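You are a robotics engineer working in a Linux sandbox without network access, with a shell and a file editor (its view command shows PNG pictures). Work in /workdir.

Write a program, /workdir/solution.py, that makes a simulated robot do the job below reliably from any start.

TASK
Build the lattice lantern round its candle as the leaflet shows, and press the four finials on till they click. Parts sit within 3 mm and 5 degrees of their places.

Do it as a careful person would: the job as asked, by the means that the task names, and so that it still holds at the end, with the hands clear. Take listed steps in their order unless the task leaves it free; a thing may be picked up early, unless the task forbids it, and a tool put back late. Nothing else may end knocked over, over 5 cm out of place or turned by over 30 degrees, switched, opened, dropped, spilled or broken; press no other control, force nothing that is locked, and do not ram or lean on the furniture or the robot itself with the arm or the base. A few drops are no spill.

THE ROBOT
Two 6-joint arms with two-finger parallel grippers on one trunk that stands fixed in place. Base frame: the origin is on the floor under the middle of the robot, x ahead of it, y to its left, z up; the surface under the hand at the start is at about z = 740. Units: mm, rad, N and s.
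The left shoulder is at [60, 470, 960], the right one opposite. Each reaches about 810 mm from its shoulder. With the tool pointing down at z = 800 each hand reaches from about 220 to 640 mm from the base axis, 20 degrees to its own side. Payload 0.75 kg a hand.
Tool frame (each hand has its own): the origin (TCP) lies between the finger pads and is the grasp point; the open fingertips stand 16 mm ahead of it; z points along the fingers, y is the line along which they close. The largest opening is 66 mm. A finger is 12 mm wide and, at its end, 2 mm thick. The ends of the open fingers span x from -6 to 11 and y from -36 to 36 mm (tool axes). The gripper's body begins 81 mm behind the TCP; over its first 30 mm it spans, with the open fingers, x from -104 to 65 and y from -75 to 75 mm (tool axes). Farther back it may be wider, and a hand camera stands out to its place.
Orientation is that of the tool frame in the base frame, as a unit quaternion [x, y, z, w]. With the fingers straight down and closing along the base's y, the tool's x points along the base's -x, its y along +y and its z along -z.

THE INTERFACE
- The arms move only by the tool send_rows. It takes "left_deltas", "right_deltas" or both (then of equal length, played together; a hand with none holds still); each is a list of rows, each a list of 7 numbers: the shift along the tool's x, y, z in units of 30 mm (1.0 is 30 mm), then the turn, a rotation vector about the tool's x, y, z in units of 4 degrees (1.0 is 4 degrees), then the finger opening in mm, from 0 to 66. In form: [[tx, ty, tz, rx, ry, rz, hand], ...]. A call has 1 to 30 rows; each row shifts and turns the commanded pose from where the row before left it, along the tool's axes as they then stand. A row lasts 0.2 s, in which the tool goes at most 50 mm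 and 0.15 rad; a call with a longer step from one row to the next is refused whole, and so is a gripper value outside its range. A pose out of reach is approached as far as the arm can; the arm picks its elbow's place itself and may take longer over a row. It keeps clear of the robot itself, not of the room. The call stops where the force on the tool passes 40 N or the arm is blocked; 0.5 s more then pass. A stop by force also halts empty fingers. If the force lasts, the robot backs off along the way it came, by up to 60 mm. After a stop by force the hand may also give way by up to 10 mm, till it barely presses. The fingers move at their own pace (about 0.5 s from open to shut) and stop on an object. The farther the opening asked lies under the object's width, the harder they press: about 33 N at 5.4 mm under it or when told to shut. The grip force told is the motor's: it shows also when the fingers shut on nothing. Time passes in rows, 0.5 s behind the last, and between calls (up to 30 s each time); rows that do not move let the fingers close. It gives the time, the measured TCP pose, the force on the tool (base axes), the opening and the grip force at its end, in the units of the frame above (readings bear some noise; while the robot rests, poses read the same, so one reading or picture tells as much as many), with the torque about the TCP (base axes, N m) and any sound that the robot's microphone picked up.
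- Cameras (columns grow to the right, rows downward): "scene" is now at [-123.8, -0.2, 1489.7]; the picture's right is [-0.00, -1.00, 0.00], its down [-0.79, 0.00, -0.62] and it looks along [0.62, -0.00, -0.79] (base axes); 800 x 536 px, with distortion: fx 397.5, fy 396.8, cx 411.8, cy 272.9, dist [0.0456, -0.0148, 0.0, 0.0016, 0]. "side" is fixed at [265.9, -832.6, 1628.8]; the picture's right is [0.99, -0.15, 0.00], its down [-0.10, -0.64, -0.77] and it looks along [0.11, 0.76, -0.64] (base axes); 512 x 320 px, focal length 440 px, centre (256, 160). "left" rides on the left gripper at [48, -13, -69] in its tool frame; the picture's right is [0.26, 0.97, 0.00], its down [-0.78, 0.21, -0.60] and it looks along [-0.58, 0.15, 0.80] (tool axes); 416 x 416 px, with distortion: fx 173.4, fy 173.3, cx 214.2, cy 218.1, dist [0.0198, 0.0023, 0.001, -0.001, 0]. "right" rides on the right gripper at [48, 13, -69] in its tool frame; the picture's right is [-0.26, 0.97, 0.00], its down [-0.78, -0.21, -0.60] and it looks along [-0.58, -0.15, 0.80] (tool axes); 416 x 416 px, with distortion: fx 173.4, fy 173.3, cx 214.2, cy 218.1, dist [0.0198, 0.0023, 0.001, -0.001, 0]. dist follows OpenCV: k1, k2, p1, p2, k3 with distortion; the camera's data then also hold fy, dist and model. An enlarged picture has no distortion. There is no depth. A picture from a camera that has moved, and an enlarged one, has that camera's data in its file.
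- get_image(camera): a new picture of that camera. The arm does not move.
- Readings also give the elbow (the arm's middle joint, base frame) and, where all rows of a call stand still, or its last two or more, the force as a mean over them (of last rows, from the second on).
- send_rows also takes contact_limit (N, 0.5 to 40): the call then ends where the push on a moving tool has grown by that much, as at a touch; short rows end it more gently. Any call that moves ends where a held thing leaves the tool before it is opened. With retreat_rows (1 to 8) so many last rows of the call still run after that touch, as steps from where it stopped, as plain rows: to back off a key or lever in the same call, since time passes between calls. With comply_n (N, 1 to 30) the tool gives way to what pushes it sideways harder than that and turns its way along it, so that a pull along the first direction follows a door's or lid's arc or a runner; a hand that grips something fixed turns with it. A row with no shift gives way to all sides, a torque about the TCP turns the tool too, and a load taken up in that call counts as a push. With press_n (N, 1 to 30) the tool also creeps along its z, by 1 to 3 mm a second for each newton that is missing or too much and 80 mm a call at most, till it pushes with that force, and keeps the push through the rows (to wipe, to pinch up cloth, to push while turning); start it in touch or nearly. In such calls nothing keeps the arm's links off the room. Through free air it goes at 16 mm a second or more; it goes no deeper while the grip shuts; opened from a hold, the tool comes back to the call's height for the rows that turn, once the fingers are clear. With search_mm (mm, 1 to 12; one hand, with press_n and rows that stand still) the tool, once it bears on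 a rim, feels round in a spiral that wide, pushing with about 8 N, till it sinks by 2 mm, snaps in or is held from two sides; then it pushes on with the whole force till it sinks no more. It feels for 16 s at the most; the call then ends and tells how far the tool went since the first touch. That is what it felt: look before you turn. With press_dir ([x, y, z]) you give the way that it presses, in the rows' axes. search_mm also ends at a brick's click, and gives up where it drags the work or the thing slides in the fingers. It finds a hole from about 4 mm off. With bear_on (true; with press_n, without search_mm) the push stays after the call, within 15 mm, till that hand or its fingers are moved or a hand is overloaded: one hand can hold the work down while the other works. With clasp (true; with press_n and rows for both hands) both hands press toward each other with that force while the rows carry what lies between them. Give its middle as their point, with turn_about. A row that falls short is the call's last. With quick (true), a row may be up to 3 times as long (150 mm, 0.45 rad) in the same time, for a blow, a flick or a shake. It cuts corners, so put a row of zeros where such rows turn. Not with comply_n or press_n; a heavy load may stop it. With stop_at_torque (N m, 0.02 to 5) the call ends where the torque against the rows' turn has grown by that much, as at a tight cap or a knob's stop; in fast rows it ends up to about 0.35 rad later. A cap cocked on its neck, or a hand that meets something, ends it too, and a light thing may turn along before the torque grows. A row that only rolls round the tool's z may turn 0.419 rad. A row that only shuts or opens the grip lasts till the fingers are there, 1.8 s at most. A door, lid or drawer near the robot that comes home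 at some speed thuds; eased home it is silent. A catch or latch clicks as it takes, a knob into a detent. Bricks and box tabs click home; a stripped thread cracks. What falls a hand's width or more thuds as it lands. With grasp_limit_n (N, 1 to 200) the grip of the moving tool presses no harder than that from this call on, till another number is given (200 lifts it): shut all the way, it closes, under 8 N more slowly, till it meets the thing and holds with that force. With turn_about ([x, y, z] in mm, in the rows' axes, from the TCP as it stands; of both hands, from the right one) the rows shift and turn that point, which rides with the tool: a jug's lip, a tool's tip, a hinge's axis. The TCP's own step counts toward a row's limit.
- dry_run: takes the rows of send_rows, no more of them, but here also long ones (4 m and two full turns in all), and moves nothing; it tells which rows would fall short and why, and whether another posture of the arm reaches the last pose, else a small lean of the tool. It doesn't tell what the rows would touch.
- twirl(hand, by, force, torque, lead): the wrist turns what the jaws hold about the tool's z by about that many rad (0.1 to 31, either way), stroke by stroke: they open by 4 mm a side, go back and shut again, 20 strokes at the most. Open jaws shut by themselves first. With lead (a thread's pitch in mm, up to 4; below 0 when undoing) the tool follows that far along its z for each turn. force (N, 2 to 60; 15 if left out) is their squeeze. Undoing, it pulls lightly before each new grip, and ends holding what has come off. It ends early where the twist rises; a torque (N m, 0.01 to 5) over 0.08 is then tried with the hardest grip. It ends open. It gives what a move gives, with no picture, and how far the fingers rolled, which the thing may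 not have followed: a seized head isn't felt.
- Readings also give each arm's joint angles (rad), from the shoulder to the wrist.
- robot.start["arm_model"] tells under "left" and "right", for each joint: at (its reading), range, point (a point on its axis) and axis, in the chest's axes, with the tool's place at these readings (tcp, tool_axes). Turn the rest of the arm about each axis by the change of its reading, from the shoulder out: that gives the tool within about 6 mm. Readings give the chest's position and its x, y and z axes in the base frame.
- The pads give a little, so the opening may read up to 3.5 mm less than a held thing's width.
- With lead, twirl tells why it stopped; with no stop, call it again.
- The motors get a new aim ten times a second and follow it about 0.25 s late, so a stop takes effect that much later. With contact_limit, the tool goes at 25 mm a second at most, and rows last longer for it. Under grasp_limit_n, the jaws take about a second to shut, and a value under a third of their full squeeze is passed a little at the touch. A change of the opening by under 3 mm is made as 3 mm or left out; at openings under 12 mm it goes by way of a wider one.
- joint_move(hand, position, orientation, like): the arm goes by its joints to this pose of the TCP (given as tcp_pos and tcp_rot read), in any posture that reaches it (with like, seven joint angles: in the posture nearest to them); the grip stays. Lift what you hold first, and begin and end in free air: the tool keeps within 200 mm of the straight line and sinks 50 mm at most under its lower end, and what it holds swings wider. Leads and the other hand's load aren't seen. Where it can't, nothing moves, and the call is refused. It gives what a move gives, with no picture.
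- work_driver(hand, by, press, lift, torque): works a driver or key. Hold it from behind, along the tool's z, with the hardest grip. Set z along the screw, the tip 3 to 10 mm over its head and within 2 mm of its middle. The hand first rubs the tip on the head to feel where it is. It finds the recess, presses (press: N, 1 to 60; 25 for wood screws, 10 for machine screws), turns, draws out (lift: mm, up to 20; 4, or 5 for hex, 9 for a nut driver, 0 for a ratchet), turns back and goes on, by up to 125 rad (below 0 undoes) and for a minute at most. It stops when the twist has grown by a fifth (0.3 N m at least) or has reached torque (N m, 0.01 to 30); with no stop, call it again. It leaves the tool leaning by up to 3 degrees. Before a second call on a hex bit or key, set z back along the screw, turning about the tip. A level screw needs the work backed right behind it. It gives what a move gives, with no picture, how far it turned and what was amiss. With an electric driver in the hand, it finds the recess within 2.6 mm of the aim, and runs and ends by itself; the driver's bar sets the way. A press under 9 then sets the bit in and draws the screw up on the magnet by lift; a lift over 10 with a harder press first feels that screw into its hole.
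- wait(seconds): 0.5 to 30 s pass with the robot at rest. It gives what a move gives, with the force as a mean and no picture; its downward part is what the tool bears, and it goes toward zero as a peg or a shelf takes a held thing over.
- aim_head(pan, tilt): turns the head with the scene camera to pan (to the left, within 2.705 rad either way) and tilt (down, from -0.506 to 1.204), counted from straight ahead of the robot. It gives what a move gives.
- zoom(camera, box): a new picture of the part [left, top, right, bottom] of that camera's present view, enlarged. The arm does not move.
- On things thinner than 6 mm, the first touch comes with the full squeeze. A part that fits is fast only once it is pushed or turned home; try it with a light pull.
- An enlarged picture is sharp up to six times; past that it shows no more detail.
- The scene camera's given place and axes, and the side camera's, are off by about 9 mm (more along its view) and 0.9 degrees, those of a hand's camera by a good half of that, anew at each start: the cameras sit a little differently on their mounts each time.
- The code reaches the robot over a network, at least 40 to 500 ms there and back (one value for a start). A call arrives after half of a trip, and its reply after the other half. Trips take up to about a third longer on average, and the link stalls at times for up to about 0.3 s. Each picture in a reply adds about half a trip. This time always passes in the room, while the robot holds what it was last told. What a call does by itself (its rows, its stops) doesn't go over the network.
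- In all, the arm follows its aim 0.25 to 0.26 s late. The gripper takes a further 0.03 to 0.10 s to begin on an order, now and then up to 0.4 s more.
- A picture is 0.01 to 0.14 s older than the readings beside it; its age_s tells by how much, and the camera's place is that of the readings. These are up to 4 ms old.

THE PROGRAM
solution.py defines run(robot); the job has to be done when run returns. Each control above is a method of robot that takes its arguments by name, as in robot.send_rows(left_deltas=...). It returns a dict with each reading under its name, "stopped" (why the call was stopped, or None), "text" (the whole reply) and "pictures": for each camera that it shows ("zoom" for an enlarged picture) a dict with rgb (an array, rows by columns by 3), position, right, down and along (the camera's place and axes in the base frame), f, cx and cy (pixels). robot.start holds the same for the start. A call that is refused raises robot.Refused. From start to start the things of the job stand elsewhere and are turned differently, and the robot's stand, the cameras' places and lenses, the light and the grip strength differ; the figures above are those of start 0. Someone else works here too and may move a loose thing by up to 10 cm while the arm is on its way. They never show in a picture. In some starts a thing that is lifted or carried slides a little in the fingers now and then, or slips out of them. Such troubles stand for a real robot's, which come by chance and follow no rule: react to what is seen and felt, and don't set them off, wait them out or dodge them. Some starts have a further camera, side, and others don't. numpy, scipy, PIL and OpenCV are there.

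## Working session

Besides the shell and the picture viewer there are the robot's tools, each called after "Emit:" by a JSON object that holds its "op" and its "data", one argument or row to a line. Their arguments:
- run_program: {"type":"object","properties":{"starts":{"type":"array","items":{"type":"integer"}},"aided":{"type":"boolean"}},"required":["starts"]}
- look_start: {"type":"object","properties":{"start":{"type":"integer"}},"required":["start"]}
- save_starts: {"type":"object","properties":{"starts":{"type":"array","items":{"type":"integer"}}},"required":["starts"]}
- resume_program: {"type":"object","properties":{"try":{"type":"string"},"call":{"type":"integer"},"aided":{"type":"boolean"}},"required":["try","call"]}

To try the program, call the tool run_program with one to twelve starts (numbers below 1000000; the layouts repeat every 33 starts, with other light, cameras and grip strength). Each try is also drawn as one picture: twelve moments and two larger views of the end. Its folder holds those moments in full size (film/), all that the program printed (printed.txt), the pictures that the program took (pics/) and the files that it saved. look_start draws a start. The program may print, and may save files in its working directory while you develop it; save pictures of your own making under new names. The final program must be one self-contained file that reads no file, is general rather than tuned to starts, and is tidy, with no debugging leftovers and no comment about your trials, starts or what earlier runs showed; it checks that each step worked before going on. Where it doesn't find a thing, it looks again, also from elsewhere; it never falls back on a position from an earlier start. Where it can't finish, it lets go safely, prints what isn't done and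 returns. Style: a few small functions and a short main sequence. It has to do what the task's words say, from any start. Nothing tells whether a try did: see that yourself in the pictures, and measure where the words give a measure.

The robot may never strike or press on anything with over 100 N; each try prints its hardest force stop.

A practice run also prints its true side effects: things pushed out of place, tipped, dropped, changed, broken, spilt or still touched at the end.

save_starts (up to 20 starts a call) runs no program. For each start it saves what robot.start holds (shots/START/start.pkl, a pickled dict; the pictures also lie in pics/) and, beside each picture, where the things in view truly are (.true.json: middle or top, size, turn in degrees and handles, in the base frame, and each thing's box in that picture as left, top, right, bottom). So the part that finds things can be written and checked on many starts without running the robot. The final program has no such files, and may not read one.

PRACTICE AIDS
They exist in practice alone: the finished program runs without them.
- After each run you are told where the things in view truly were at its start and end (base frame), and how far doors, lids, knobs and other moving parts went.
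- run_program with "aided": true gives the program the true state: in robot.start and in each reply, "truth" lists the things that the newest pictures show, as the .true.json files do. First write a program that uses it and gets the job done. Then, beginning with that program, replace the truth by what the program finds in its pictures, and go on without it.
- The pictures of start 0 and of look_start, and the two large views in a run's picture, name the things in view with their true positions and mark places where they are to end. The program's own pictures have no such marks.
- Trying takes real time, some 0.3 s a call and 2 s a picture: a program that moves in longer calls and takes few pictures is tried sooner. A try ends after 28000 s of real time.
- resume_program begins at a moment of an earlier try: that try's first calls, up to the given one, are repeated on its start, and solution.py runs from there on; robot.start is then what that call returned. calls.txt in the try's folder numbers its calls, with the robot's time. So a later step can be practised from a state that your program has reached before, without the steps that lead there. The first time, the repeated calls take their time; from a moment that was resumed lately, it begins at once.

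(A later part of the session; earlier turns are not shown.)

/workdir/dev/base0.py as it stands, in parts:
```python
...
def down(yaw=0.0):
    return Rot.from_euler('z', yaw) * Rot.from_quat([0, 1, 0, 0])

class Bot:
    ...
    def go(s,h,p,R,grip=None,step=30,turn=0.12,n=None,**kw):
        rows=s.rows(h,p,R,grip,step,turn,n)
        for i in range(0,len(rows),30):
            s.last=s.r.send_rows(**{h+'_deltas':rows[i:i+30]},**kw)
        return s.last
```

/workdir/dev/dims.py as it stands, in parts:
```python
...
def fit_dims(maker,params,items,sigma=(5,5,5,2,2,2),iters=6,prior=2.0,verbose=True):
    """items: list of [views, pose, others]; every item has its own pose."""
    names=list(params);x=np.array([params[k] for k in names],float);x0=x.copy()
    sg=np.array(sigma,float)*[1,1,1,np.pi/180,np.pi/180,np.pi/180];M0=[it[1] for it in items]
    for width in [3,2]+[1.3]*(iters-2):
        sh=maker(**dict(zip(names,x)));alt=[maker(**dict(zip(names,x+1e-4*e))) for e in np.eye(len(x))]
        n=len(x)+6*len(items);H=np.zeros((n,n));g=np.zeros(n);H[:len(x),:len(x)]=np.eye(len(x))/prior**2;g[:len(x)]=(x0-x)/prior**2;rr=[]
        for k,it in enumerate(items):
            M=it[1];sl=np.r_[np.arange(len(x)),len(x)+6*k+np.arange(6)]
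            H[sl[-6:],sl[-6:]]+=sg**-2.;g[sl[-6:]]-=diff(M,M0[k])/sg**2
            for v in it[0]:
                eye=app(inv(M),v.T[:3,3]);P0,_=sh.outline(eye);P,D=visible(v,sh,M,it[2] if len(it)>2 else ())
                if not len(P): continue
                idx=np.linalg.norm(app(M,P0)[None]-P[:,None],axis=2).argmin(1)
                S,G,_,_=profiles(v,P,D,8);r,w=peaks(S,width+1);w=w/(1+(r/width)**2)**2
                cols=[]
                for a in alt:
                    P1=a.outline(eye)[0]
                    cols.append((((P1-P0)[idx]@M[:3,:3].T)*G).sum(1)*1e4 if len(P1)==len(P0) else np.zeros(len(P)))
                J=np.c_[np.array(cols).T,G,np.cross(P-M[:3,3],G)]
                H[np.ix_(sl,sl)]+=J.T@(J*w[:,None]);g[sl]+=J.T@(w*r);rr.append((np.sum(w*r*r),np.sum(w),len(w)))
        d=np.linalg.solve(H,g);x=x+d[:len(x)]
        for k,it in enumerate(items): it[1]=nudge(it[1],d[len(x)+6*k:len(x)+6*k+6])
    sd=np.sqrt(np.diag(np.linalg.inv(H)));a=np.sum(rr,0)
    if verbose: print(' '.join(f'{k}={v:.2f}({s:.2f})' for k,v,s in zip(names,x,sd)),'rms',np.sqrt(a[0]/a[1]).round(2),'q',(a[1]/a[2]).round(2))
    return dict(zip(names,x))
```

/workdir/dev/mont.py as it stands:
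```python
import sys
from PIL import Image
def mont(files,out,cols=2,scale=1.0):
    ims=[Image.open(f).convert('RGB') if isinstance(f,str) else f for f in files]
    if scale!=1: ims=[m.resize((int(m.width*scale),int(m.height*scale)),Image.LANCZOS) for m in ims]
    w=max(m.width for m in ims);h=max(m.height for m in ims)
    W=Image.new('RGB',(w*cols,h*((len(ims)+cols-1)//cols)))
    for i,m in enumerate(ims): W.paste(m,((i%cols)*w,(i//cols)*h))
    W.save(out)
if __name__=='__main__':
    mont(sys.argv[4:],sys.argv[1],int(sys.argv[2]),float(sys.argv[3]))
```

View /workdir/pics/a.png

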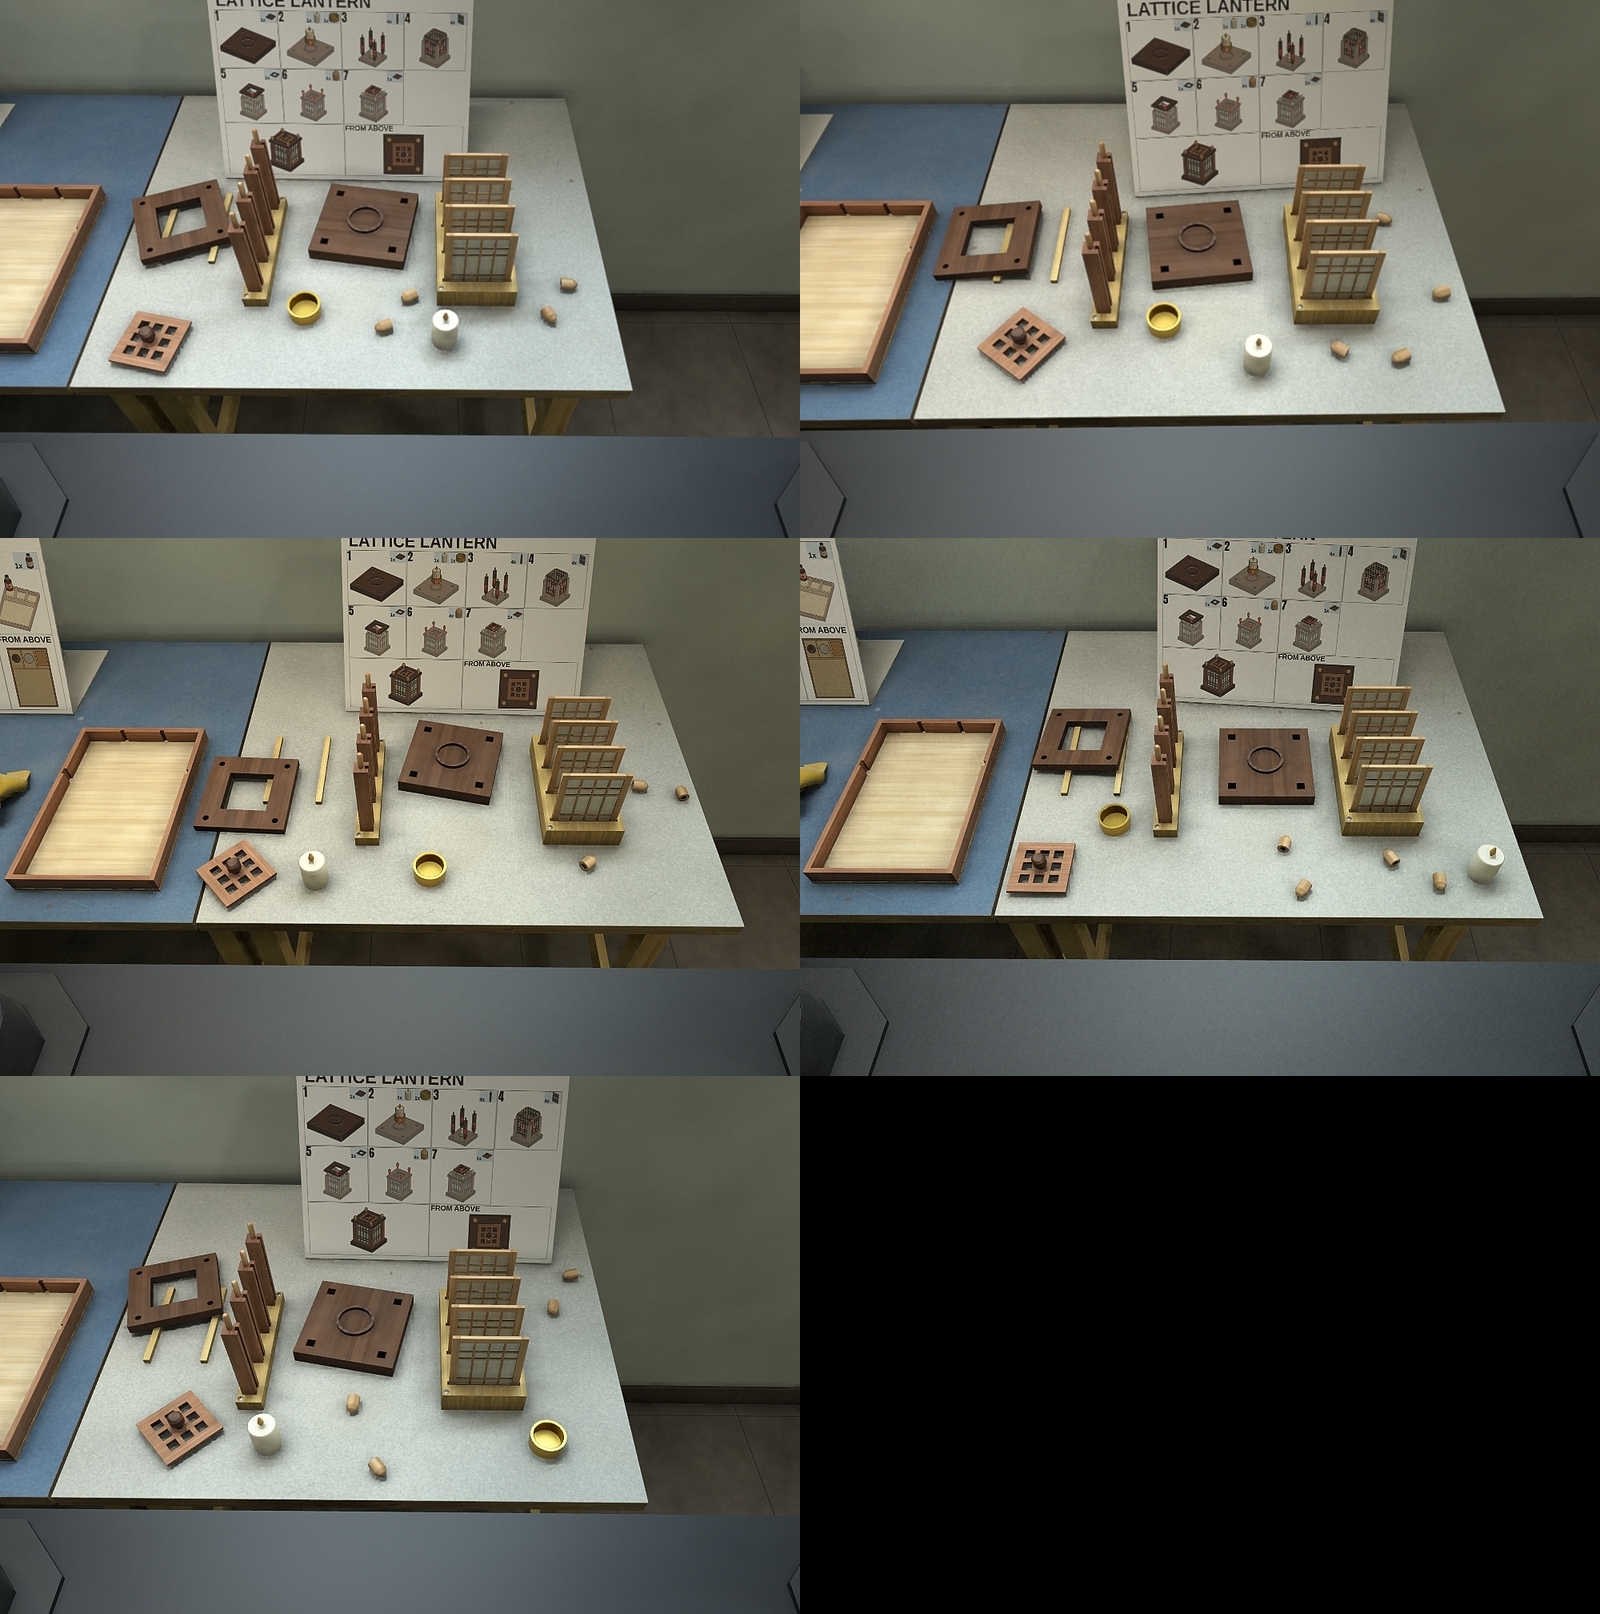

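```bash
cd /workdir; cat dev/base0.py > solution.py; cat >> solution.py <<'E'
def run(robot):
    b=Bot(robot)
    def lean(az,t,roll=0): return Rot.from_euler('z',az)*Rot.from_euler('y',np.pi-t)*Rot.from_euler('z',roll)
    p=b.cmd['right'][0].copy();p[2]=max(p[2],1010);b.go('right',p,down());b.go('right',[240,-560,1080],down())
    p=b.cmd['left'][0].copy();p[2]=max(p[2],1050);b.go('left',p,down(),grip=0)
    R=lean(-0.6,0.45)
    b.go('left',[450,130,1050],R);b.go('left',[500,110,900],R);b.go('left',[570,102,850],R,step=10)
    r=b.go('left',[570,102,772],R,step=5);print(r['text'])
    robot.zoom(camera='scene',box=[250,120,550,330])
    r=b.go('left',[455,102,772],R,step=5);print(r['text'])
    robot.zoom(camera='scene',box=[250,120,550,330])
    b.go('left',[470,102,850],R,step=10);b.go('left',[400,102,1050],R)
    # pictures of the right hand from several sides, for its outline
    robot.aim_head(pan=0,tilt=0.75)
    b.go('left',[240,560,1080],down())
    c=robot.get_image(camera='scene')['pictures']['scene']
    al=np.array(c['along']);dn=np.array(c['down']);rt=np.array(c['right'])
    log=[]
    P=np.array(c['position'])+al*560-rt*10
    for roll,grip in ((0,66),(0,0),(np.pi/2,0),(np.pi/2,66),(np.pi/2,25),(-np.pi/2,25)):
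        R=Rot.from_matrix(np.c_[np.cross(dn,-rt),dn,-rt])*Rot.from_euler('z',roll)
        try:
            r=robot.joint_move(hand='right',position=list(P),orientation=list(R.as_quat()))
        except robot.Refused as e: print(e);continue
        r=robot.send_rows(right_deltas=[[0,0,0,0,0,0,grip]]*3)
        log.append({k:v for k,v in r.items() if k!='pictures'})
        robot.zoom(camera='scene',box=[380,190,630,358])
        robot.zoom(camera='scene',box=[380,220,520,314])
    pickle.dump(log,open('log.pkl','wb'))
E
```

```text
(no output)
```

Emit:
{"op": "run_program", "data": {
  "starts": [7]
}}

```text
start 7: the program ran to its end; ended at 58 s after 39 calls; force stops 0; side effects: none; picture: runs/010_start7/film.png
truly, at the start (base frame, mm): lantern base middle [464.0, 102.0, 754.0], turned 96.0 degrees; brass candle socket middle [298.0, 25.0, 751.0], turned 45.0 degrees; battery candle middle [425.0, 334.0, 774.0], turned 117.0 degrees; grooved post middle [391.0, 245.0, 830.0], turned -90.0 degrees; grooved post middle [447.0, 245.0, 830.0], turned -90.0 degrees; grooved post middle [503.0, 245.0, 830.0], turned -90.0 degrees; grooved post middle [559.0, 245.0, 830.0], turned -90.0 degrees; lattice pane middle [394.0, -80.0, 810.0], turned -90.0 degrees; lattice pane middle [448.0, -80.0, 810.0], turned -90.0 degrees; lattice pane middle [502.0, -80.0, 810.0], turned -90.0 degrees; lattice pane middle [556.0, -80.0, 810.0], turned -90.0 degrees; crown frame middle [550.0, 424.0, 754.0], turned 91.0 degrees; lattice grille middle [355.0, 470.0, 758.0], turned -101.0 degrees; finial middle [617.0, -79.0, 749.0], turned -142.0 degrees; finial middle [311.0, -59.0, 749.0], turned -99.0 degrees; finial middle [512.0, -174.0, 749.0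], turned 52.0 degrees
truly, at the end (base frame, mm): lantern base middle [378.0, 100.0, 754.0], turned 99.0 degrees; brass candle socket middle [289.0, 24.0, 751.0], turned 44.0 degrees; battery candle middle [425.0, 334.0, 774.0], turned 117.0 degrees; grooved post middle [391.0, 245.0, 830.0], turned -90.0 degrees; grooved post middle [447.0, 245.0, 830.0], turned -90.0 degrees; grooved post middle [503.0, 245.0, 830.0], turned -90.0 degrees; grooved post middle [559.0, 245.0, 830.0], turned -90.0 degrees; lattice pane middle [394.0, -80.0, 810.0], turned -90.0 degrees; lattice pane middle [448.0, -80.0, 810.0], turned -90.0 degrees; lattice pane middle [502.0, -80.0, 810.0], turned -90.0 degrees; lattice pane middle [556.0, -80.0, 810.0], turned -90.0 degrees; crown frame middle [550.0, 424.0, 754.0], turned 91.0 degrees; lattice grille middle [355.0, 470.0, 758.0], turned -101.0 degrees; finial middle [617.0, -79.0, 749.0], turned -142.0 degrees; finial middle [311.0, -59.0, 749.0], turned -99.0 degrees; finial middle [512.0, -174.0, 749.0], turned 52.0 degrees
t: 17.4
left_tcp_pos: [571.6, 100.2, 776.0]
left_tcp_rot: [0.29, 0.931, -0.064, 0.214]
left_force: [0.7, 0.8, 0.1]
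left_ft_torque: [0.01, 0.06, 0.0]
left_grip_width: 0.0
left_gripper_force: 25.4
left_joint angles: [0.632, 0.934, 0.0, 1.105, -0.028, 0.656, 0.045]
left_elbow: [282.9, 307.0, 1090.9]
right_tcp_pos: [237.3, -558.9, 1073.9]
right_tcp_rot: [0.002, 1.0, 0.015, 0.0]
right_force: [-0.6, 0.5, -1.8]
right_ft_torque: [-0.02, -0.02, -0.02]
right_grip_width: 66.0
right_gripper_force: 0.0
right_joint angles: [-0.49, -0.522, 0.0, 2.014, 0.026, 1.663, -0.485]
right_elbow: [-26.2, -424.1, 1249.9]
left joints allow a turn about the tool's z of: [2.967, -2.967]
chest position: [-0.1, 0.2, 960.0]
chest axes: [[1.0, 0.0, 0.0], [0.0, 1.0, 0.0], [0.0, 0.0, 1.0]]
head pan, tilt: [0.103, 0.995]
t: 23.1
left_tcp_pos: [467.1, 111.7, 768.9]
left_tcp_rot: [0.281, 0.934, -0.058, 0.213]
left_force: [5.2, -1.5, 1.3]
left_ft_torque: [0.06, 0.11, -0.02]
left_grip_width: 0.0
left_gripper_force: 25.0
left_joint angles: [0.752, 0.693, 0.0, 1.625, -0.222, 0.394, 0.353]
left_elbow: [233.0, 307.9, 1153.1]
right_tcp_pos: [237.4, -559.1, 1074.1]
right_tcp_rot: [0.002, 1.0, 0.015, 0.001]
right_force: [-0.2, 0.8, -0.6]
right_ft_torque: [-0.05, -0.05, -0.03]
right_grip_width: 66.0
right_gripper_force: 0.0
right_joint angles: [-0.492, -0.522, 0.0, 2.012, 0.026, 1.665, -0.487]
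right_elbow: [-26.2, -424.1, 1249.9]
left joints allow a turn about the tool's z of: [3.316, -2.618]
chest position: [-0.1, 0.2, 960.0]
chest axes: [[1.0, 0.0, 0.0], [0.0, 1.0, 0.0], [0.0, 0.0, 1.0]]
head pan, tilt: [0.103, 0.995]
```

```bash
cd /workdir; ls runs/010_start7/pics/*zoom.png; python dev/mont.py pics/a.png 2 1 $(ls runs/010_start7/pics/*zoom.png | tail -12 | head -8)
```

```text
runs/010_start7/pics/011_zoom.png
runs/010_start7/pics/014_zoom.png
runs/010_start7/pics/023_zoom.png
runs/010_start7/pics/024_zoom.png
runs/010_start7/pics/028_zoom.png
runs/010_start7/pics/029_zoom.png
runs/010_start7/pics/033_zoom.png
runs/010_start7/pics/034_zoom.png
runs/010_start7/pics/037_zoom.png
runs/010_start7/pics/038_zoom.png
runs/010_start7/pics/042_zoom.png
runs/010_start7/pics/043_zoom.png
runs/010_start7/pics/047_zoom.png
runs/010_start7/pics/048_zoom.png
```

View /workdir/pics/a.png

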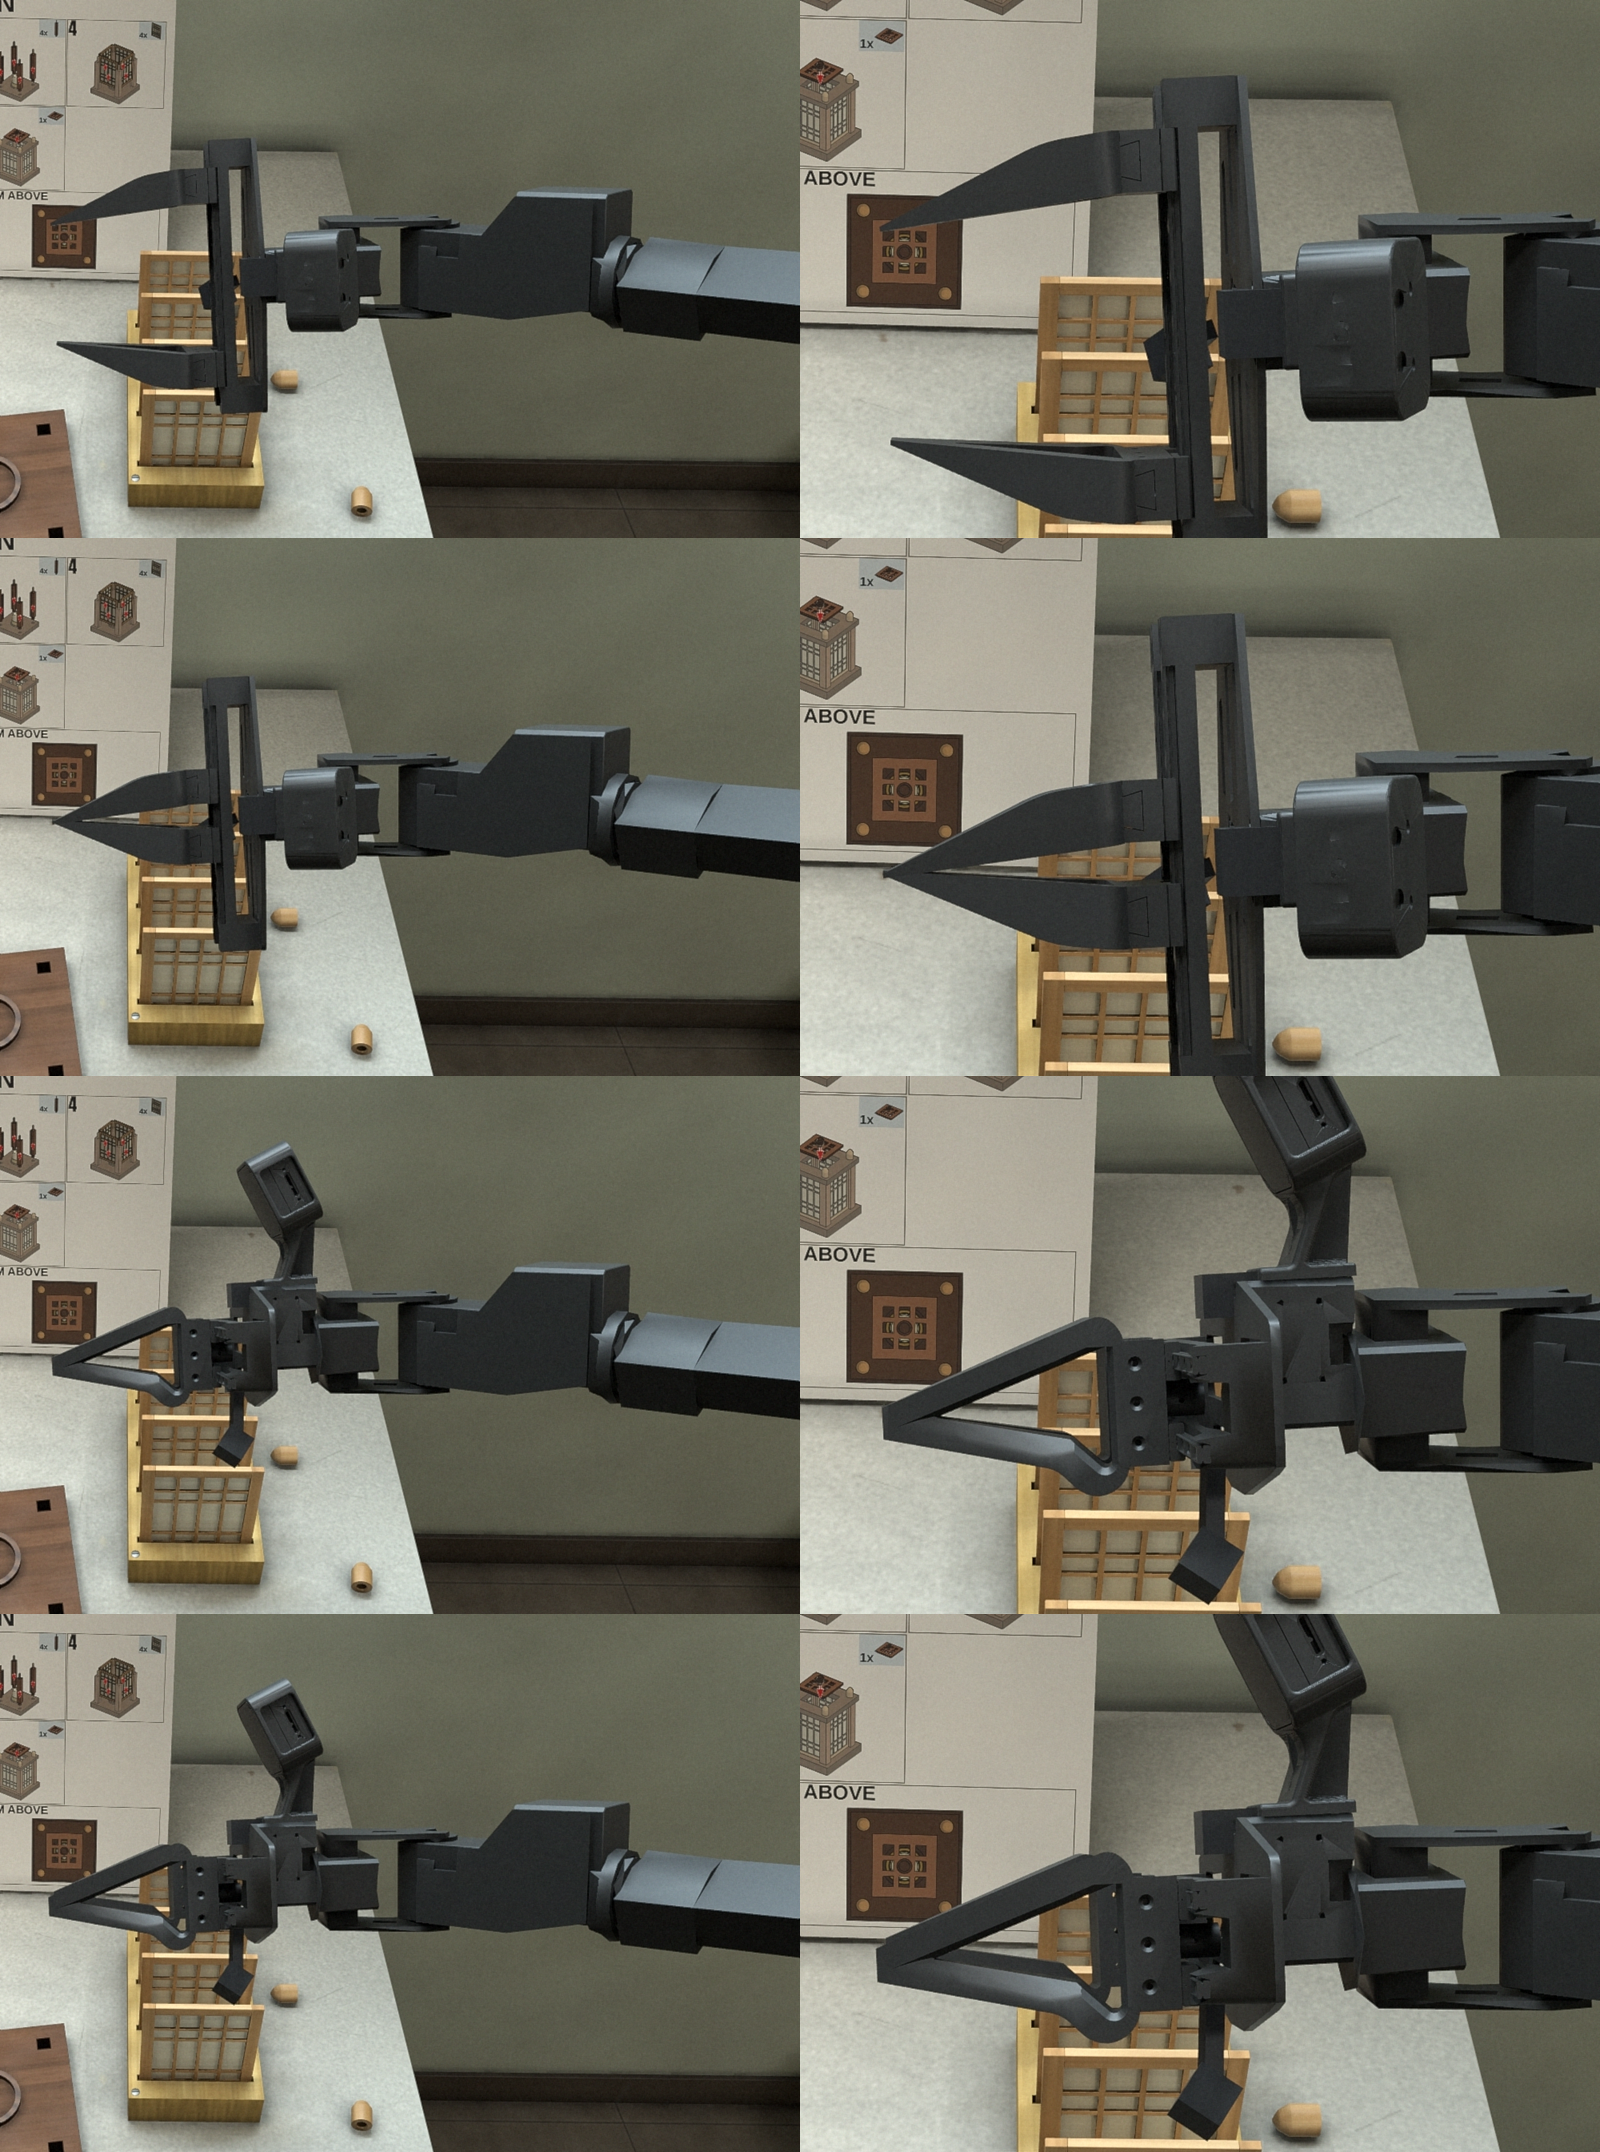

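```bash
mkdir -p /workdir/src; cd /workdir/src
cat > 10_geometry.py <<'E'
"""Builds the lattice lantern. Lengths are in mm, angles in rad, poses are 4 x 4 matrices."""
import itertools

import cv2
import numpy as np
from scipy.spatial import ConvexHull
from scipy.spatial.transform import Rotation

TABLE = 740.0
DEG = np.pi / 180
QUARTER = np.pi / 2


# ---------------------------------------------------------------- poses

def pose(place=(0, 0, 0), axes=np.eye(3)):
    m = np.eye(4)
    m[:3, :3], m[:3, 3] = axes, place
    return m


def shift(x=0.0, y=0.0, z=0.0):
    return pose((x, y, z))


def turn(axis, angle):
    """Turn about "x", "y" or "z"; an array of angles gives an array of poses."""
    i, j = {"x": (1, 2), "y": (2, 0), "z": (0, 1)}[axis]
    m = np.tile(np.eye(4), np.shape(angle) + (1, 1))
    m[..., i, i] = m[..., j, j] = np.cos(angle)
    m[..., j, i] = np.sin(angle)
    m[..., i, j] = -np.sin(angle)
    return m


inv = np.linalg.inv


def apply(m, points):
    return np.asarray(points) @ np.swapaxes(m[..., :3, :3], -1, -2) + (
        m[:3, 3] if m.ndim == 2 else m[..., None, :3, 3])


def from_twist(twist):
    return pose(twist[:3], Rotation.from_rotvec(twist[3:]).as_matrix())


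def to_twist(m):
    return np.r_[m[:3, 3], Rotation.from_matrix(m[:3, :3]).as_rotvec()]


def apart(a, b):
    """Distance and angle between two poses."""
    twist = to_twist(inv(a) @ b)
    return np.linalg.norm(twist[:3]), np.linalg.norm(twist[3:])


def heading(m):
    return np.arctan2(m[1, 0], m[0, 0])


def spread(*values):
    """Uncertainty of a pose from three values in mm and three in degrees."""
    return np.array(values) * [1, 1, 1, DEG, DEG, DEG]
E
cat > 20_shapes.py <<'E'


# ---------------------------------------------------------------- shapes of the things

CORNERS = [(-1, -1), (1, -1), (1, 1), (-1, 1)]


class Shape:
    """Edges to be matched in pictures, and convex solids that hide and obstruct."""

    def __init__(self):
        self.points, self.tangents = np.zeros((0, 3)), np.zeros((0, 3))
        self.cones, self.solids, self.boxes = [], [], []

    def add(self, points, tangents):
        self.points = np.vstack([self.points, points])
        self.tangents = np.vstack([self.tangents, tangents])
        return self

    def line(self, a, b, step=6.0):
        way = np.subtract(b, a, dtype=float)
        length = np.linalg.norm(way)
        n = max(2, round(length / step))
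        return self.add(a + np.outer(np.arange(1, n + 1) / (n + 1), way), np.tile(way / length, (n, 1)))

    def loop(self, corners, step=6.0):
        for a, b in zip(corners, corners[1:] + corners[:1]):
            self.line(a, b, step)
        return self

    def square(self, half, z, at=(0, 0), step=6.0):
        hx, hy = np.broadcast_to(half, 2)
        return self.loop([(at[0] + a * hx, at[1] + b * hy, z) for a, b in CORNERS], step)

    def circle(self, radius, z, at=(0, 0), n=24):
        c, s = np.cos(np.arange(n) * 2 * np.pi / n), np.sin(np.arange(n) * 2 * np.pi / n)
        return self.add(np.c_[at[0] + radius * c, at[1] + radius * s, z + 0 * c], np.c_[-s, c, 0 * c])

    def solid(self, corners):
        self.solids.append(np.unique(np.round(ConvexHull(corners).equations, 4), axis=0))
        self.boxes.append((np.min(corners, 0), np.max(corners, 0)))
        return self

    def block(self, half, z0, z1, at=(0, 0), step=None):
        """A box; with a step, its edges are matched too."""
        hx, hy = np.broadcast_to(half, 2)
        corners = [(at[0] + a * hx, at[1] + b * hy) for a, b in CORNERS]
        if step:
            self.square(half, z0, at, step).square(half, z1, at, step)
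            for corner in corners:
                self.line((*corner, z0), (*corner, z1), step)
        return self.solid([(*corner, z) for corner in corners for z in (z0, z1)])

    def turned(self, *profile):
        """A convex body round the z axis, from (radius, z) pairs."""
        self.cones += zip(profile, profile[1:])
        around = np.arange(16) * np.pi / 8
        return self.solid([(r * np.cos(a), r * np.sin(a), z) for r, z in profile for a in around])

    def outline(self, eye):
        """Edge points and their directions, with the flanks of round bodies as seen from the eye."""
        seen = Shape().add(self.points, self.tangents)
        for (r0, z0), (r1, z1) in self.cones:
            cosine = (r0 + (r1 - r0) * (eye[2] - z0) / (z1 - z0)) / (np.hypot(*eye[:2]) + 1e-9)
            for side in (-1, 1) if abs(cosine) < 0.98 else ():
                a = np.arctan2(eye[1], eye[0]) + side * np.arccos(cosine)
                seen.line((r0 * np.cos(a), r0 * np.sin(a), z0), (r1 * np.cos(a), r1 * np.sin(a), z1), 2.5)
        return seen.points, seen.tangents

    def hides(self, eye, points):
        hidden = np.zeros(len(points), bool)
        for planes in self.solids:
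            rate = (points - eye) @ planes[:, :3].T
            meet = -(planes[:, :3] @ eye + planes[:, 3] + 0.15) / np.where(abs(rate) < 1e-9, 1e-9, rate)
            enter, leave = np.where(rate < 0, meet, 0).max(1), np.where(rate >= 0, meet, 1).min(1)
            hidden |= np.maximum(enter, 0) < np.minimum(leave, 1)
        return hidden

    def distance(self, points):
        gaps = [np.maximum(lo - points, points - hi) for lo, hi in self.boxes]
        return np.min([np.linalg.norm(np.maximum(g, 0), axis=-1) + np.minimum(g.max(-1), 0) for g in gaps], 0)
E
cat > ../dev/models2.py <<'E'
def base_shape(h=22,m=6.15,ri=24.43,ro=29.05,rh=6):
    s=Shape().block(75,0,h,step=8).circle(ri,h+rh).circle(ro,h+rh).turned((ro,h),(ro,h+rh))
    for a,b in CORNERS: s.square(m,h,(a*54,b*54),3)
    return s
def socket_shape(ri=19.75,ro=24,h=22):
    return Shape().turned((ro,0),(ro,h)).circle(ro,0).circle(ro,h).circle(ri,h)
def candle_shape(r=18.5,h=50,fr=4,fz=58,ft=68):
    return Shape().turned((r,0),(r,h)).circle(r,0).circle(r,h).turned((fr*.6,h+2),(fr,fz),(0.5,ft))
def post_shape(h=130,g=3.2,d=5,r=4,top=154,c=1.5,t=6,tl=16):
    s=Shape().block(10,0,h).block(t,-tl,0,step=3).turned((r,h),(r,top-c),(r-c,top)).circle(r-c,top,n=8)
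    rim=[(-10,-10),(10,-10),(10,-g),(10-d,-g),(10-d,g),(10,g),(10,10),(g,10),(g,10-d),(-g,10-d),(-g,10),(-10,10)]
    s.loop([(*p,h) for p in rim],4).square(10,0,step=4)
    for p in rim:
        if max(p)==10 or p==(-10,-10): s.line((*p,0),(*p,h),10)
    return s
def post_rack_shape(w=17,x0=-20,x1=190,h=21):
    return Shape().block(((x1-x0)/2,w),0,h,((x0+x1)/2,0),10)
def pane_rack_shape(w=58.5,x0=-21,x1=184,h=35):
    return Shape().block(((x1-x0)/2,w),0,h,((x0+x1)/2,0),10)
def pane_shape(bx=40,z0=8.5,z1=120.5,t=2.5):
    s=Shape().block((48.5,t),0,129,step=8)
    for y in (-t,t): s.loop([(-bx,y,z0),(bx,y,z0),(bx,y,z1),(-bx,y,z1)],10)
    return s
def crown_shape(o=35.5,r=5.15,h=14):
    s=Shape()
    for z in (0,h):
        s.square(70,z,step=8).square(o,z,step=8)
        for a,b in CORNERS: s.circle(r,z,(54*a,54*b),10)
    for a,b in CORNERS: s.line((70*a,70*b,0),(70*a,70*b,h))
    for a in (-1,1):
        s.block(((70-o)/2,70),0,h,(a*(70+o)/2,0)).block((70,(70-o)/2),0,h,(0,a*(70+o)/2))
    return s
def grille_shape(z0=6,z1=11,w=6.5,p=20,kr=11,kz0=24,kz1=31,tr=7.5,top=35):
    s=Shape().block(42,z0,z1,step=6).block(34,0,z0).turned((kr,kz0),(kr,kz1),(tr,top)).circle(tr,top,n=12)
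    for a,b in itertools.product((-1,0,1),repeat=2):
        if a or b: s.square(w,z1,(a*p,b*p),5)
    return s
def finial_shape(r=9,h=17,r2=6,h2=21.5,r3=1,top=25,hole=4.5):
    return Shape().turned((r,0),(r,h),(r2,h2),(r3,top)).circle(r,0,n=16).circle(hole,0,n=10)
E
cat > 30_vision.py <<'E'


# ---------------------------------------------------------------- matching shapes to pictures

class View:
    """An enlarged picture, and the pose of the camera that took it."""

    def __init__(self, picture):
        self.image = cv2.GaussianBlur(np.float32(picture["rgb"]), (0, 0), 0.8)
        self.focal, self.centre = picture["f"], np.array([picture["cx"], picture["cy"]], float)
        axes = np.array([picture["right"], picture["down"], picture["along"]]).T
        self.pose = pose(picture["position"], Rotation.from_matrix(axes).as_matrix())

    def project(self, points):
        local = apply(inv(self.pose), points)
        return local[..., :2] / np.maximum(local[..., 2:], 1) * self.focal + self.centre

    def edges(self, shape, where, cover):
        """The edge points of a shape that are in sight, and their directions."""
        eye = self.pose[:3, 3]
        points, tangents = shape.outline(apply(inv(where), eye))
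        points, tangents = apply(where, points), tangents @ where[:3, :3].T
        pixels = self.project(points)
        keep = ((pixels > 4) & (pixels < np.array(self.image.shape[1::-1]) - 5)).all(1)
        keep &= (points - eye) @ self.pose[:3, 2] > 8
        for other, place in [(shape, where), *cover]:
            back = inv(place)
            keep[keep] = ~other.hides(apply(back, eye), apply(back, points[keep]))
        return points[keep], tangents[keep]

    def across(self, points, tangents, reach):
        """Contrast along the normal of each edge point, and how its pixel moves that way per mm."""
        pixels = self.project(points)
        along = self.project(points + 0.01 * tangents) - pixels
        along /= np.linalg.norm(along, axis=1, keepdims=True) + 1e-12
        normal = along[:, ::-1] * [1, -1]
        rate = np.stack([((self.project(points + 0.01 * e) - pixels) * normal).sum(1) * 100
                         for e in np.eye(3)], 1)
        line = pixels[:, None] + np.arange(-reach - 1, reach + 2)[:, None] * normal[:, None]
        colour = np.mean([cv2.remap(self.image, np.float32(line + k * along[:, None]), None, cv2.INTER_LINEAR,
                                    borderMode=cv2.BORDER_REPLICATE) for k in (-2, 0, 2)], 0)
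        change = np.linalg.norm(colour[:, 2:] - colour[:, :-2], axis=2) / 2
        return change / (cv2.blur(colour.mean(2), (9, 1))[:, 1:-1] + 40), rate


def coarse_step(contrast, rates, sigma):
    """The twist within about two sigma that lays most edge points on edges, by annealed sampling."""
    rng = np.random.default_rng(0)
    reach, contrast = contrast.shape[1] // 2, contrast / (contrast + 0.12)
    tried = np.vstack([np.zeros(6), rng.normal(size=(3000, 6)) * sigma])
    blur = 0.24 * np.median(np.linalg.norm(rates * sigma, axis=1))
    while True:
        width = max(blur, 0.7)
        ridge = (cv2.GaussianBlur(contrast, (0, 1), width, sigmaY=0.01)
                 - 0.7 * cv2.GaussianBlur(contrast, (0, 1), 3 * width, sigmaY=0.01))
        columns = np.clip(np.rint(tried @ rates.T).astype(int) + reach, 0, 2 * reach)
        score = ridge[np.arange(len(ridge)), columns].mean(1) * (1 - 0.015 * ((tried / sigma) ** 2).sum(1))
        best = tried[np.argsort(-score)[:60]]
        if blur <= 0.7:
            return best[0]
        scatter = inv(rates.T @ rates * 4 / len(rates) / width ** 2 + np.diag(4 / sigma ** 2))
        tried = np.vstack([best, np.repeat(best, 14, 0) + rng.normal(size=(840, 6)) @ np.linalg.cholesky(scatter).T])
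        blur *= 0.62


def nearest_edges(contrast, width):
    """For each edge point: the offset of the likeliest edge in pixels, and a weight for it."""
    reach, inner = contrast.shape[1] // 2, contrast[:, 1:-1]
    merit = ((inner >= contrast[:, :-2]) & (inner > contrast[:, 2:])) * inner / (inner + 0.12)
    merit = merit * np.exp(-0.5 * (np.arange(1 - reach, reach) / (width + 1)) ** 2)
    column = merit.argmax(1) + 1
    a, b, c = (contrast[np.arange(len(contrast)), column + k] for k in (-1, 0, 1))
    offset = column - reach + np.clip(0.5 * (a - c) / np.minimum(a - 2 * b + c, -1e-9), -0.5, 0.5)
    return offset, (merit.max(1) > 0) * b ** 2 / (b ** 2 + 0.06 ** 2) / (1 + (offset / width) ** 2) ** 2


def match(views, body, pivot, sigma, cover=()):
    """Moves a rigid body, a list of (shape, pose), onto the edges in the views.

    Sigma is its uncertainty about the pivot. Returns the move, the share of its edges that were
    found, and the information that the views give about a twist of the moved pivot."""
    def measure(twist, reach):
        frame = pivot @ from_twist(twist)
        placed = [(shape, frame @ inv(pivot) @ where) for shape, where in body]
        contrasts, rates = [np.zeros((0, 2 * reach + 1), np.float32)], [np.zeros((0, 6))]
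        for view, (i, part) in itertools.product(views, enumerate(placed)):
            points, tangents = view.edges(*part, [*placed[:i], *placed[i + 1:], *cover])
            if len(points):
                contrast, rate = view.across(points, tangents, reach)
                rate = rate @ pivot[:3, :3]
                contrasts.append(contrast)
                rates.append(np.c_[rate, np.cross((points - frame[:3, 3]) @ pivot[:3, :3], rate)])
        return np.vstack(contrasts), np.vstack(rates)

    twist, reach = np.zeros(6), 2
    for stage, size in enumerate((0, 1, 1 / 3, 3, 2, 1.5, 1.2, 1.2)):
        contrast, rates = measure(twist, reach)
        if len(rates) < 8:
            return np.eye(4), 0.0, np.zeros((6, 6))
        if stage == 0:
            reach = int(np.clip(2.5 * np.percentile(np.linalg.norm(rates * sigma, axis=1), 90), 7, 90))
        elif stage < 3:
            twist = twist + coarse_step(contrast, rates, sigma * size)
            reach = max(reach // 3, 7) if stage == 1 else 7
        else:
            offset, weight = nearest_edges(contrast, size)
            information = rates.T @ (rates * weight[:, None]) / 4
            twist = twist + np.linalg.solve(information + np.diag(sigma ** -2),
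                                            rates.T @ (weight * offset) / 4 - twist / sigma ** 2)
    return pivot @ from_twist(twist) @ inv(pivot), weight.mean(), information
E
cat > ../dev/lib.py <<'E'
"""dev loader: from lib import *"""
import glob,json,pickle,os,sys,time
from PIL import Image
_src=''.join(open(f).read() for f in sorted(glob.glob('/workdir/src/[0-9]*.py')))
exec(compile(_src,'src','exec'),globals())
np.set_printoptions(precision=2,suppress=True,linewidth=160)
from mont import mont
def load(path):
    path=path[:-4] if path.endswith('.png') else path
    d=json.load(open(path+'.json'));d['rgb']=np.array(Image.open(path+'.png').convert('RGB'));v=View(d);v.rgb=d['rgb'];return v
def draw(view,placed,scale=1,color=(0,255,0),cover=()):
    im=getattr(view,'rgb',None)
    if im is None: im=np.uint8(view.image)
    im=cv2.resize(im,None,fx=scale,fy=scale,interpolation=cv2.INTER_CUBIC)
    for i,(sh,O) in enumerate(placed):
        P,D=view.edges(sh,O,placed[:i]+placed[i+1:]+list(cover))
        for u in (view.project(P)+.5)*scale-.5: cv2.circle(im,(int(round(u[0]*8)),int(round(u[1]*8))),7,color,-1,cv2.LINE_AA,3)
    return Image.fromarray(im)
def truth(s):
    return json.load(open(f'/workdir/shots/{s%33}/pics/000_scene.true.json'))['things']
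def fit_dims(maker,params,items,sigma=(5,5,5,2,2,2),iters=6,prior=2.0,verbose=True):
    """items: list of [views, pose, cover]; every item has its own pose."""
    names=list(params);x=np.array([params[k] for k in names],float);x0=x.copy()
    sg=spread(*sigma);M0=[it[1] for it in items];tw=np.zeros((len(items),6))
    for width in [3,2]+[1.3]*(iters-2):
        sh=maker(**dict(zip(names,x)));alt=[maker(**dict(zip(names,x+1e-4*e))) for e in np.eye(len(x))]
        n=len(x)+6*len(items);H=np.zeros((n,n));g=np.zeros(n);H[:len(x),:len(x)]=np.eye(len(x))/prior**2;g[:len(x)]=(x0-x)/prior**2;rr=[]
        for k,it in enumerate(items):
            M=it[1];sl=np.r_[np.arange(len(x)),len(x)+6*k+np.arange(6)]
            H[sl[-6:],sl[-6:]]+=sg**-2.;g[sl[-6:]]-=tw[k]/sg**2
            for v in it[0]:
                eye=apply(inv(M),v.pose[:3,3]);P0,_=sh.outline(eye);P,D=v.edges(sh,M,it[2] if len(it)>2 else ())
                if not len(P): continue
                idx=np.linalg.norm(apply(M,P0)[None]-P[:,None],axis=2).argmin(1)
                S,G=v.across(P,D,8);r,w=nearest_edges(S,width);cols=[]
                for a in alt:
                    P1=a.outline(eye)[0]
                    cols.append((((P1-P0)[idx]@M[:3,:3].T)*G).sum(1)*1e4 if len(P1)==len(P0) else np.zeros(len(P)))
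                J=np.c_[np.array(cols).T,G,np.cross(P-M[:3,3],G)]
                H[np.ix_(sl,sl)]+=J.T@(J*w[:,None]);g[sl]+=J.T@(w*r);rr.append((np.sum(w*r*r),np.sum(w),len(w)))
        d=np.linalg.solve(H,g);x=x+d[:len(x)];tw+=d[len(x):].reshape(-1,6)
        for k,it in enumerate(items): it[1]=pose(M0[k][:3,3]+tw[k,:3],Rotation.from_rotvec(tw[k,3:]).as_matrix()@M0[k][:3,:3])
    sd=np.sqrt(np.diag(np.linalg.inv(H)));a=np.sum(rr,0)
    if verbose: print(' '.join(f'{k}={v:.2f}({s:.2f})' for k,v,s in zip(names,x,sd)),'rms',np.sqrt(a[0]/a[1]).round(2),'q',(a[1]/a[2]).round(2))
    return dict(zip(names,x))
E
cd ../dev; cat > t1.py <<'E'
from lib import *
exec(open('models2.py').read())
sh=dict(base=base_shape(),post=post_shape(),pane=pane_shape(),pr=post_rack_shape(),nr=pane_rack_shape(),crown=crown_shape(),grille=grille_shape(),socket=socket_shape(),candle=candle_shape(),finial=finial_shape())
def world(s):
    W=[]
    for t in truth(s):
        c=t['centre'];Y=turn('z',t['yaw']*DEG);n=t['name'];at=lambda z:shift(c[0],c[1],z)@Y
        if n=='lantern base': W.append(('base',at(740)))
        if n=='grooved post':
            if not any(k=='pr' for k,_ in W): W.append(('pr',shift(c[0],c[1],740)))
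            W.append(('post',at(761)))
        if n=='lattice pane':
            if not any(k=='nr' for k,_ in W): W.append(('nr',shift(c[0],c[1],740)))
            W.append(('pane',at(746)))
        if n=='crown frame': W.append(('crown',at(c[2]-7)))
        if n=='lattice grille': W.append(('grille',at(740)))
        if n=='brass candle socket': W.append(('socket',at(740)))
        if n=='battery candle': W.append(('candle',at(740)))
        if n=='finial': W.append(('finial',at(749)@turn('x',QUARTER)@shift(z=-12.5)))
    return W
data=[]
for s in range(33,45):
    vs=[load(f) for f in sorted(glob.glob(f'../runs/009_start{s}/pics/*zoom.png'))]
    W=world(s);body=[(sh[k],m) for k,m in W if k in('base','post','pane')];cov=[(sh[k],m) for k,m in W if k in ('pr','nr')]
    t=time.time()
    C,q,_=match(vs[:1],body,vs[0].pose,spread(7,7,9,.7,.7,.7),cov)
    for v in vs: v.pose=inv(C)@v.pose
    C,q2,_=match(vs[1:],body,vs[0].pose,spread(1,1,2,.1,.1,.1),cov)
    for v in vs: v.pose=inv(C)@v.pose
    print(s,round(q,2),round(q2,2),time.time()-t)
    data.append((s,vs,W))
pickle.dump(data,open('/tmp/data.pkl','wb'))
s,vs,W=data[0]
mont([draw(v,[(sh[k],m) for k,m in W]) for v in vs[1:]],'../pics/a.png',2)
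E
python t1.py
```

```text
33 0.64 0.67 0.8061962127685547
34 0.58 0.62 0.8420376777648926
35 0.65 0.62 0.7605559825897217
36 0.67 0.55 0.698016881942749
37 0.68 0.63 0.7333691120147705
38 0.68 0.71 0.772728681564331
39 0.66 0.57 0.8096914291381836
40 0.68 0.65 0.7535512447357178
41 0.62 0.67 0.9137215614318848
42 0.63 0.53 0.7272598743438721
43 0.64 0.55 0.7824444770812988
44 0.66 0.64 0.8885104656219482
```

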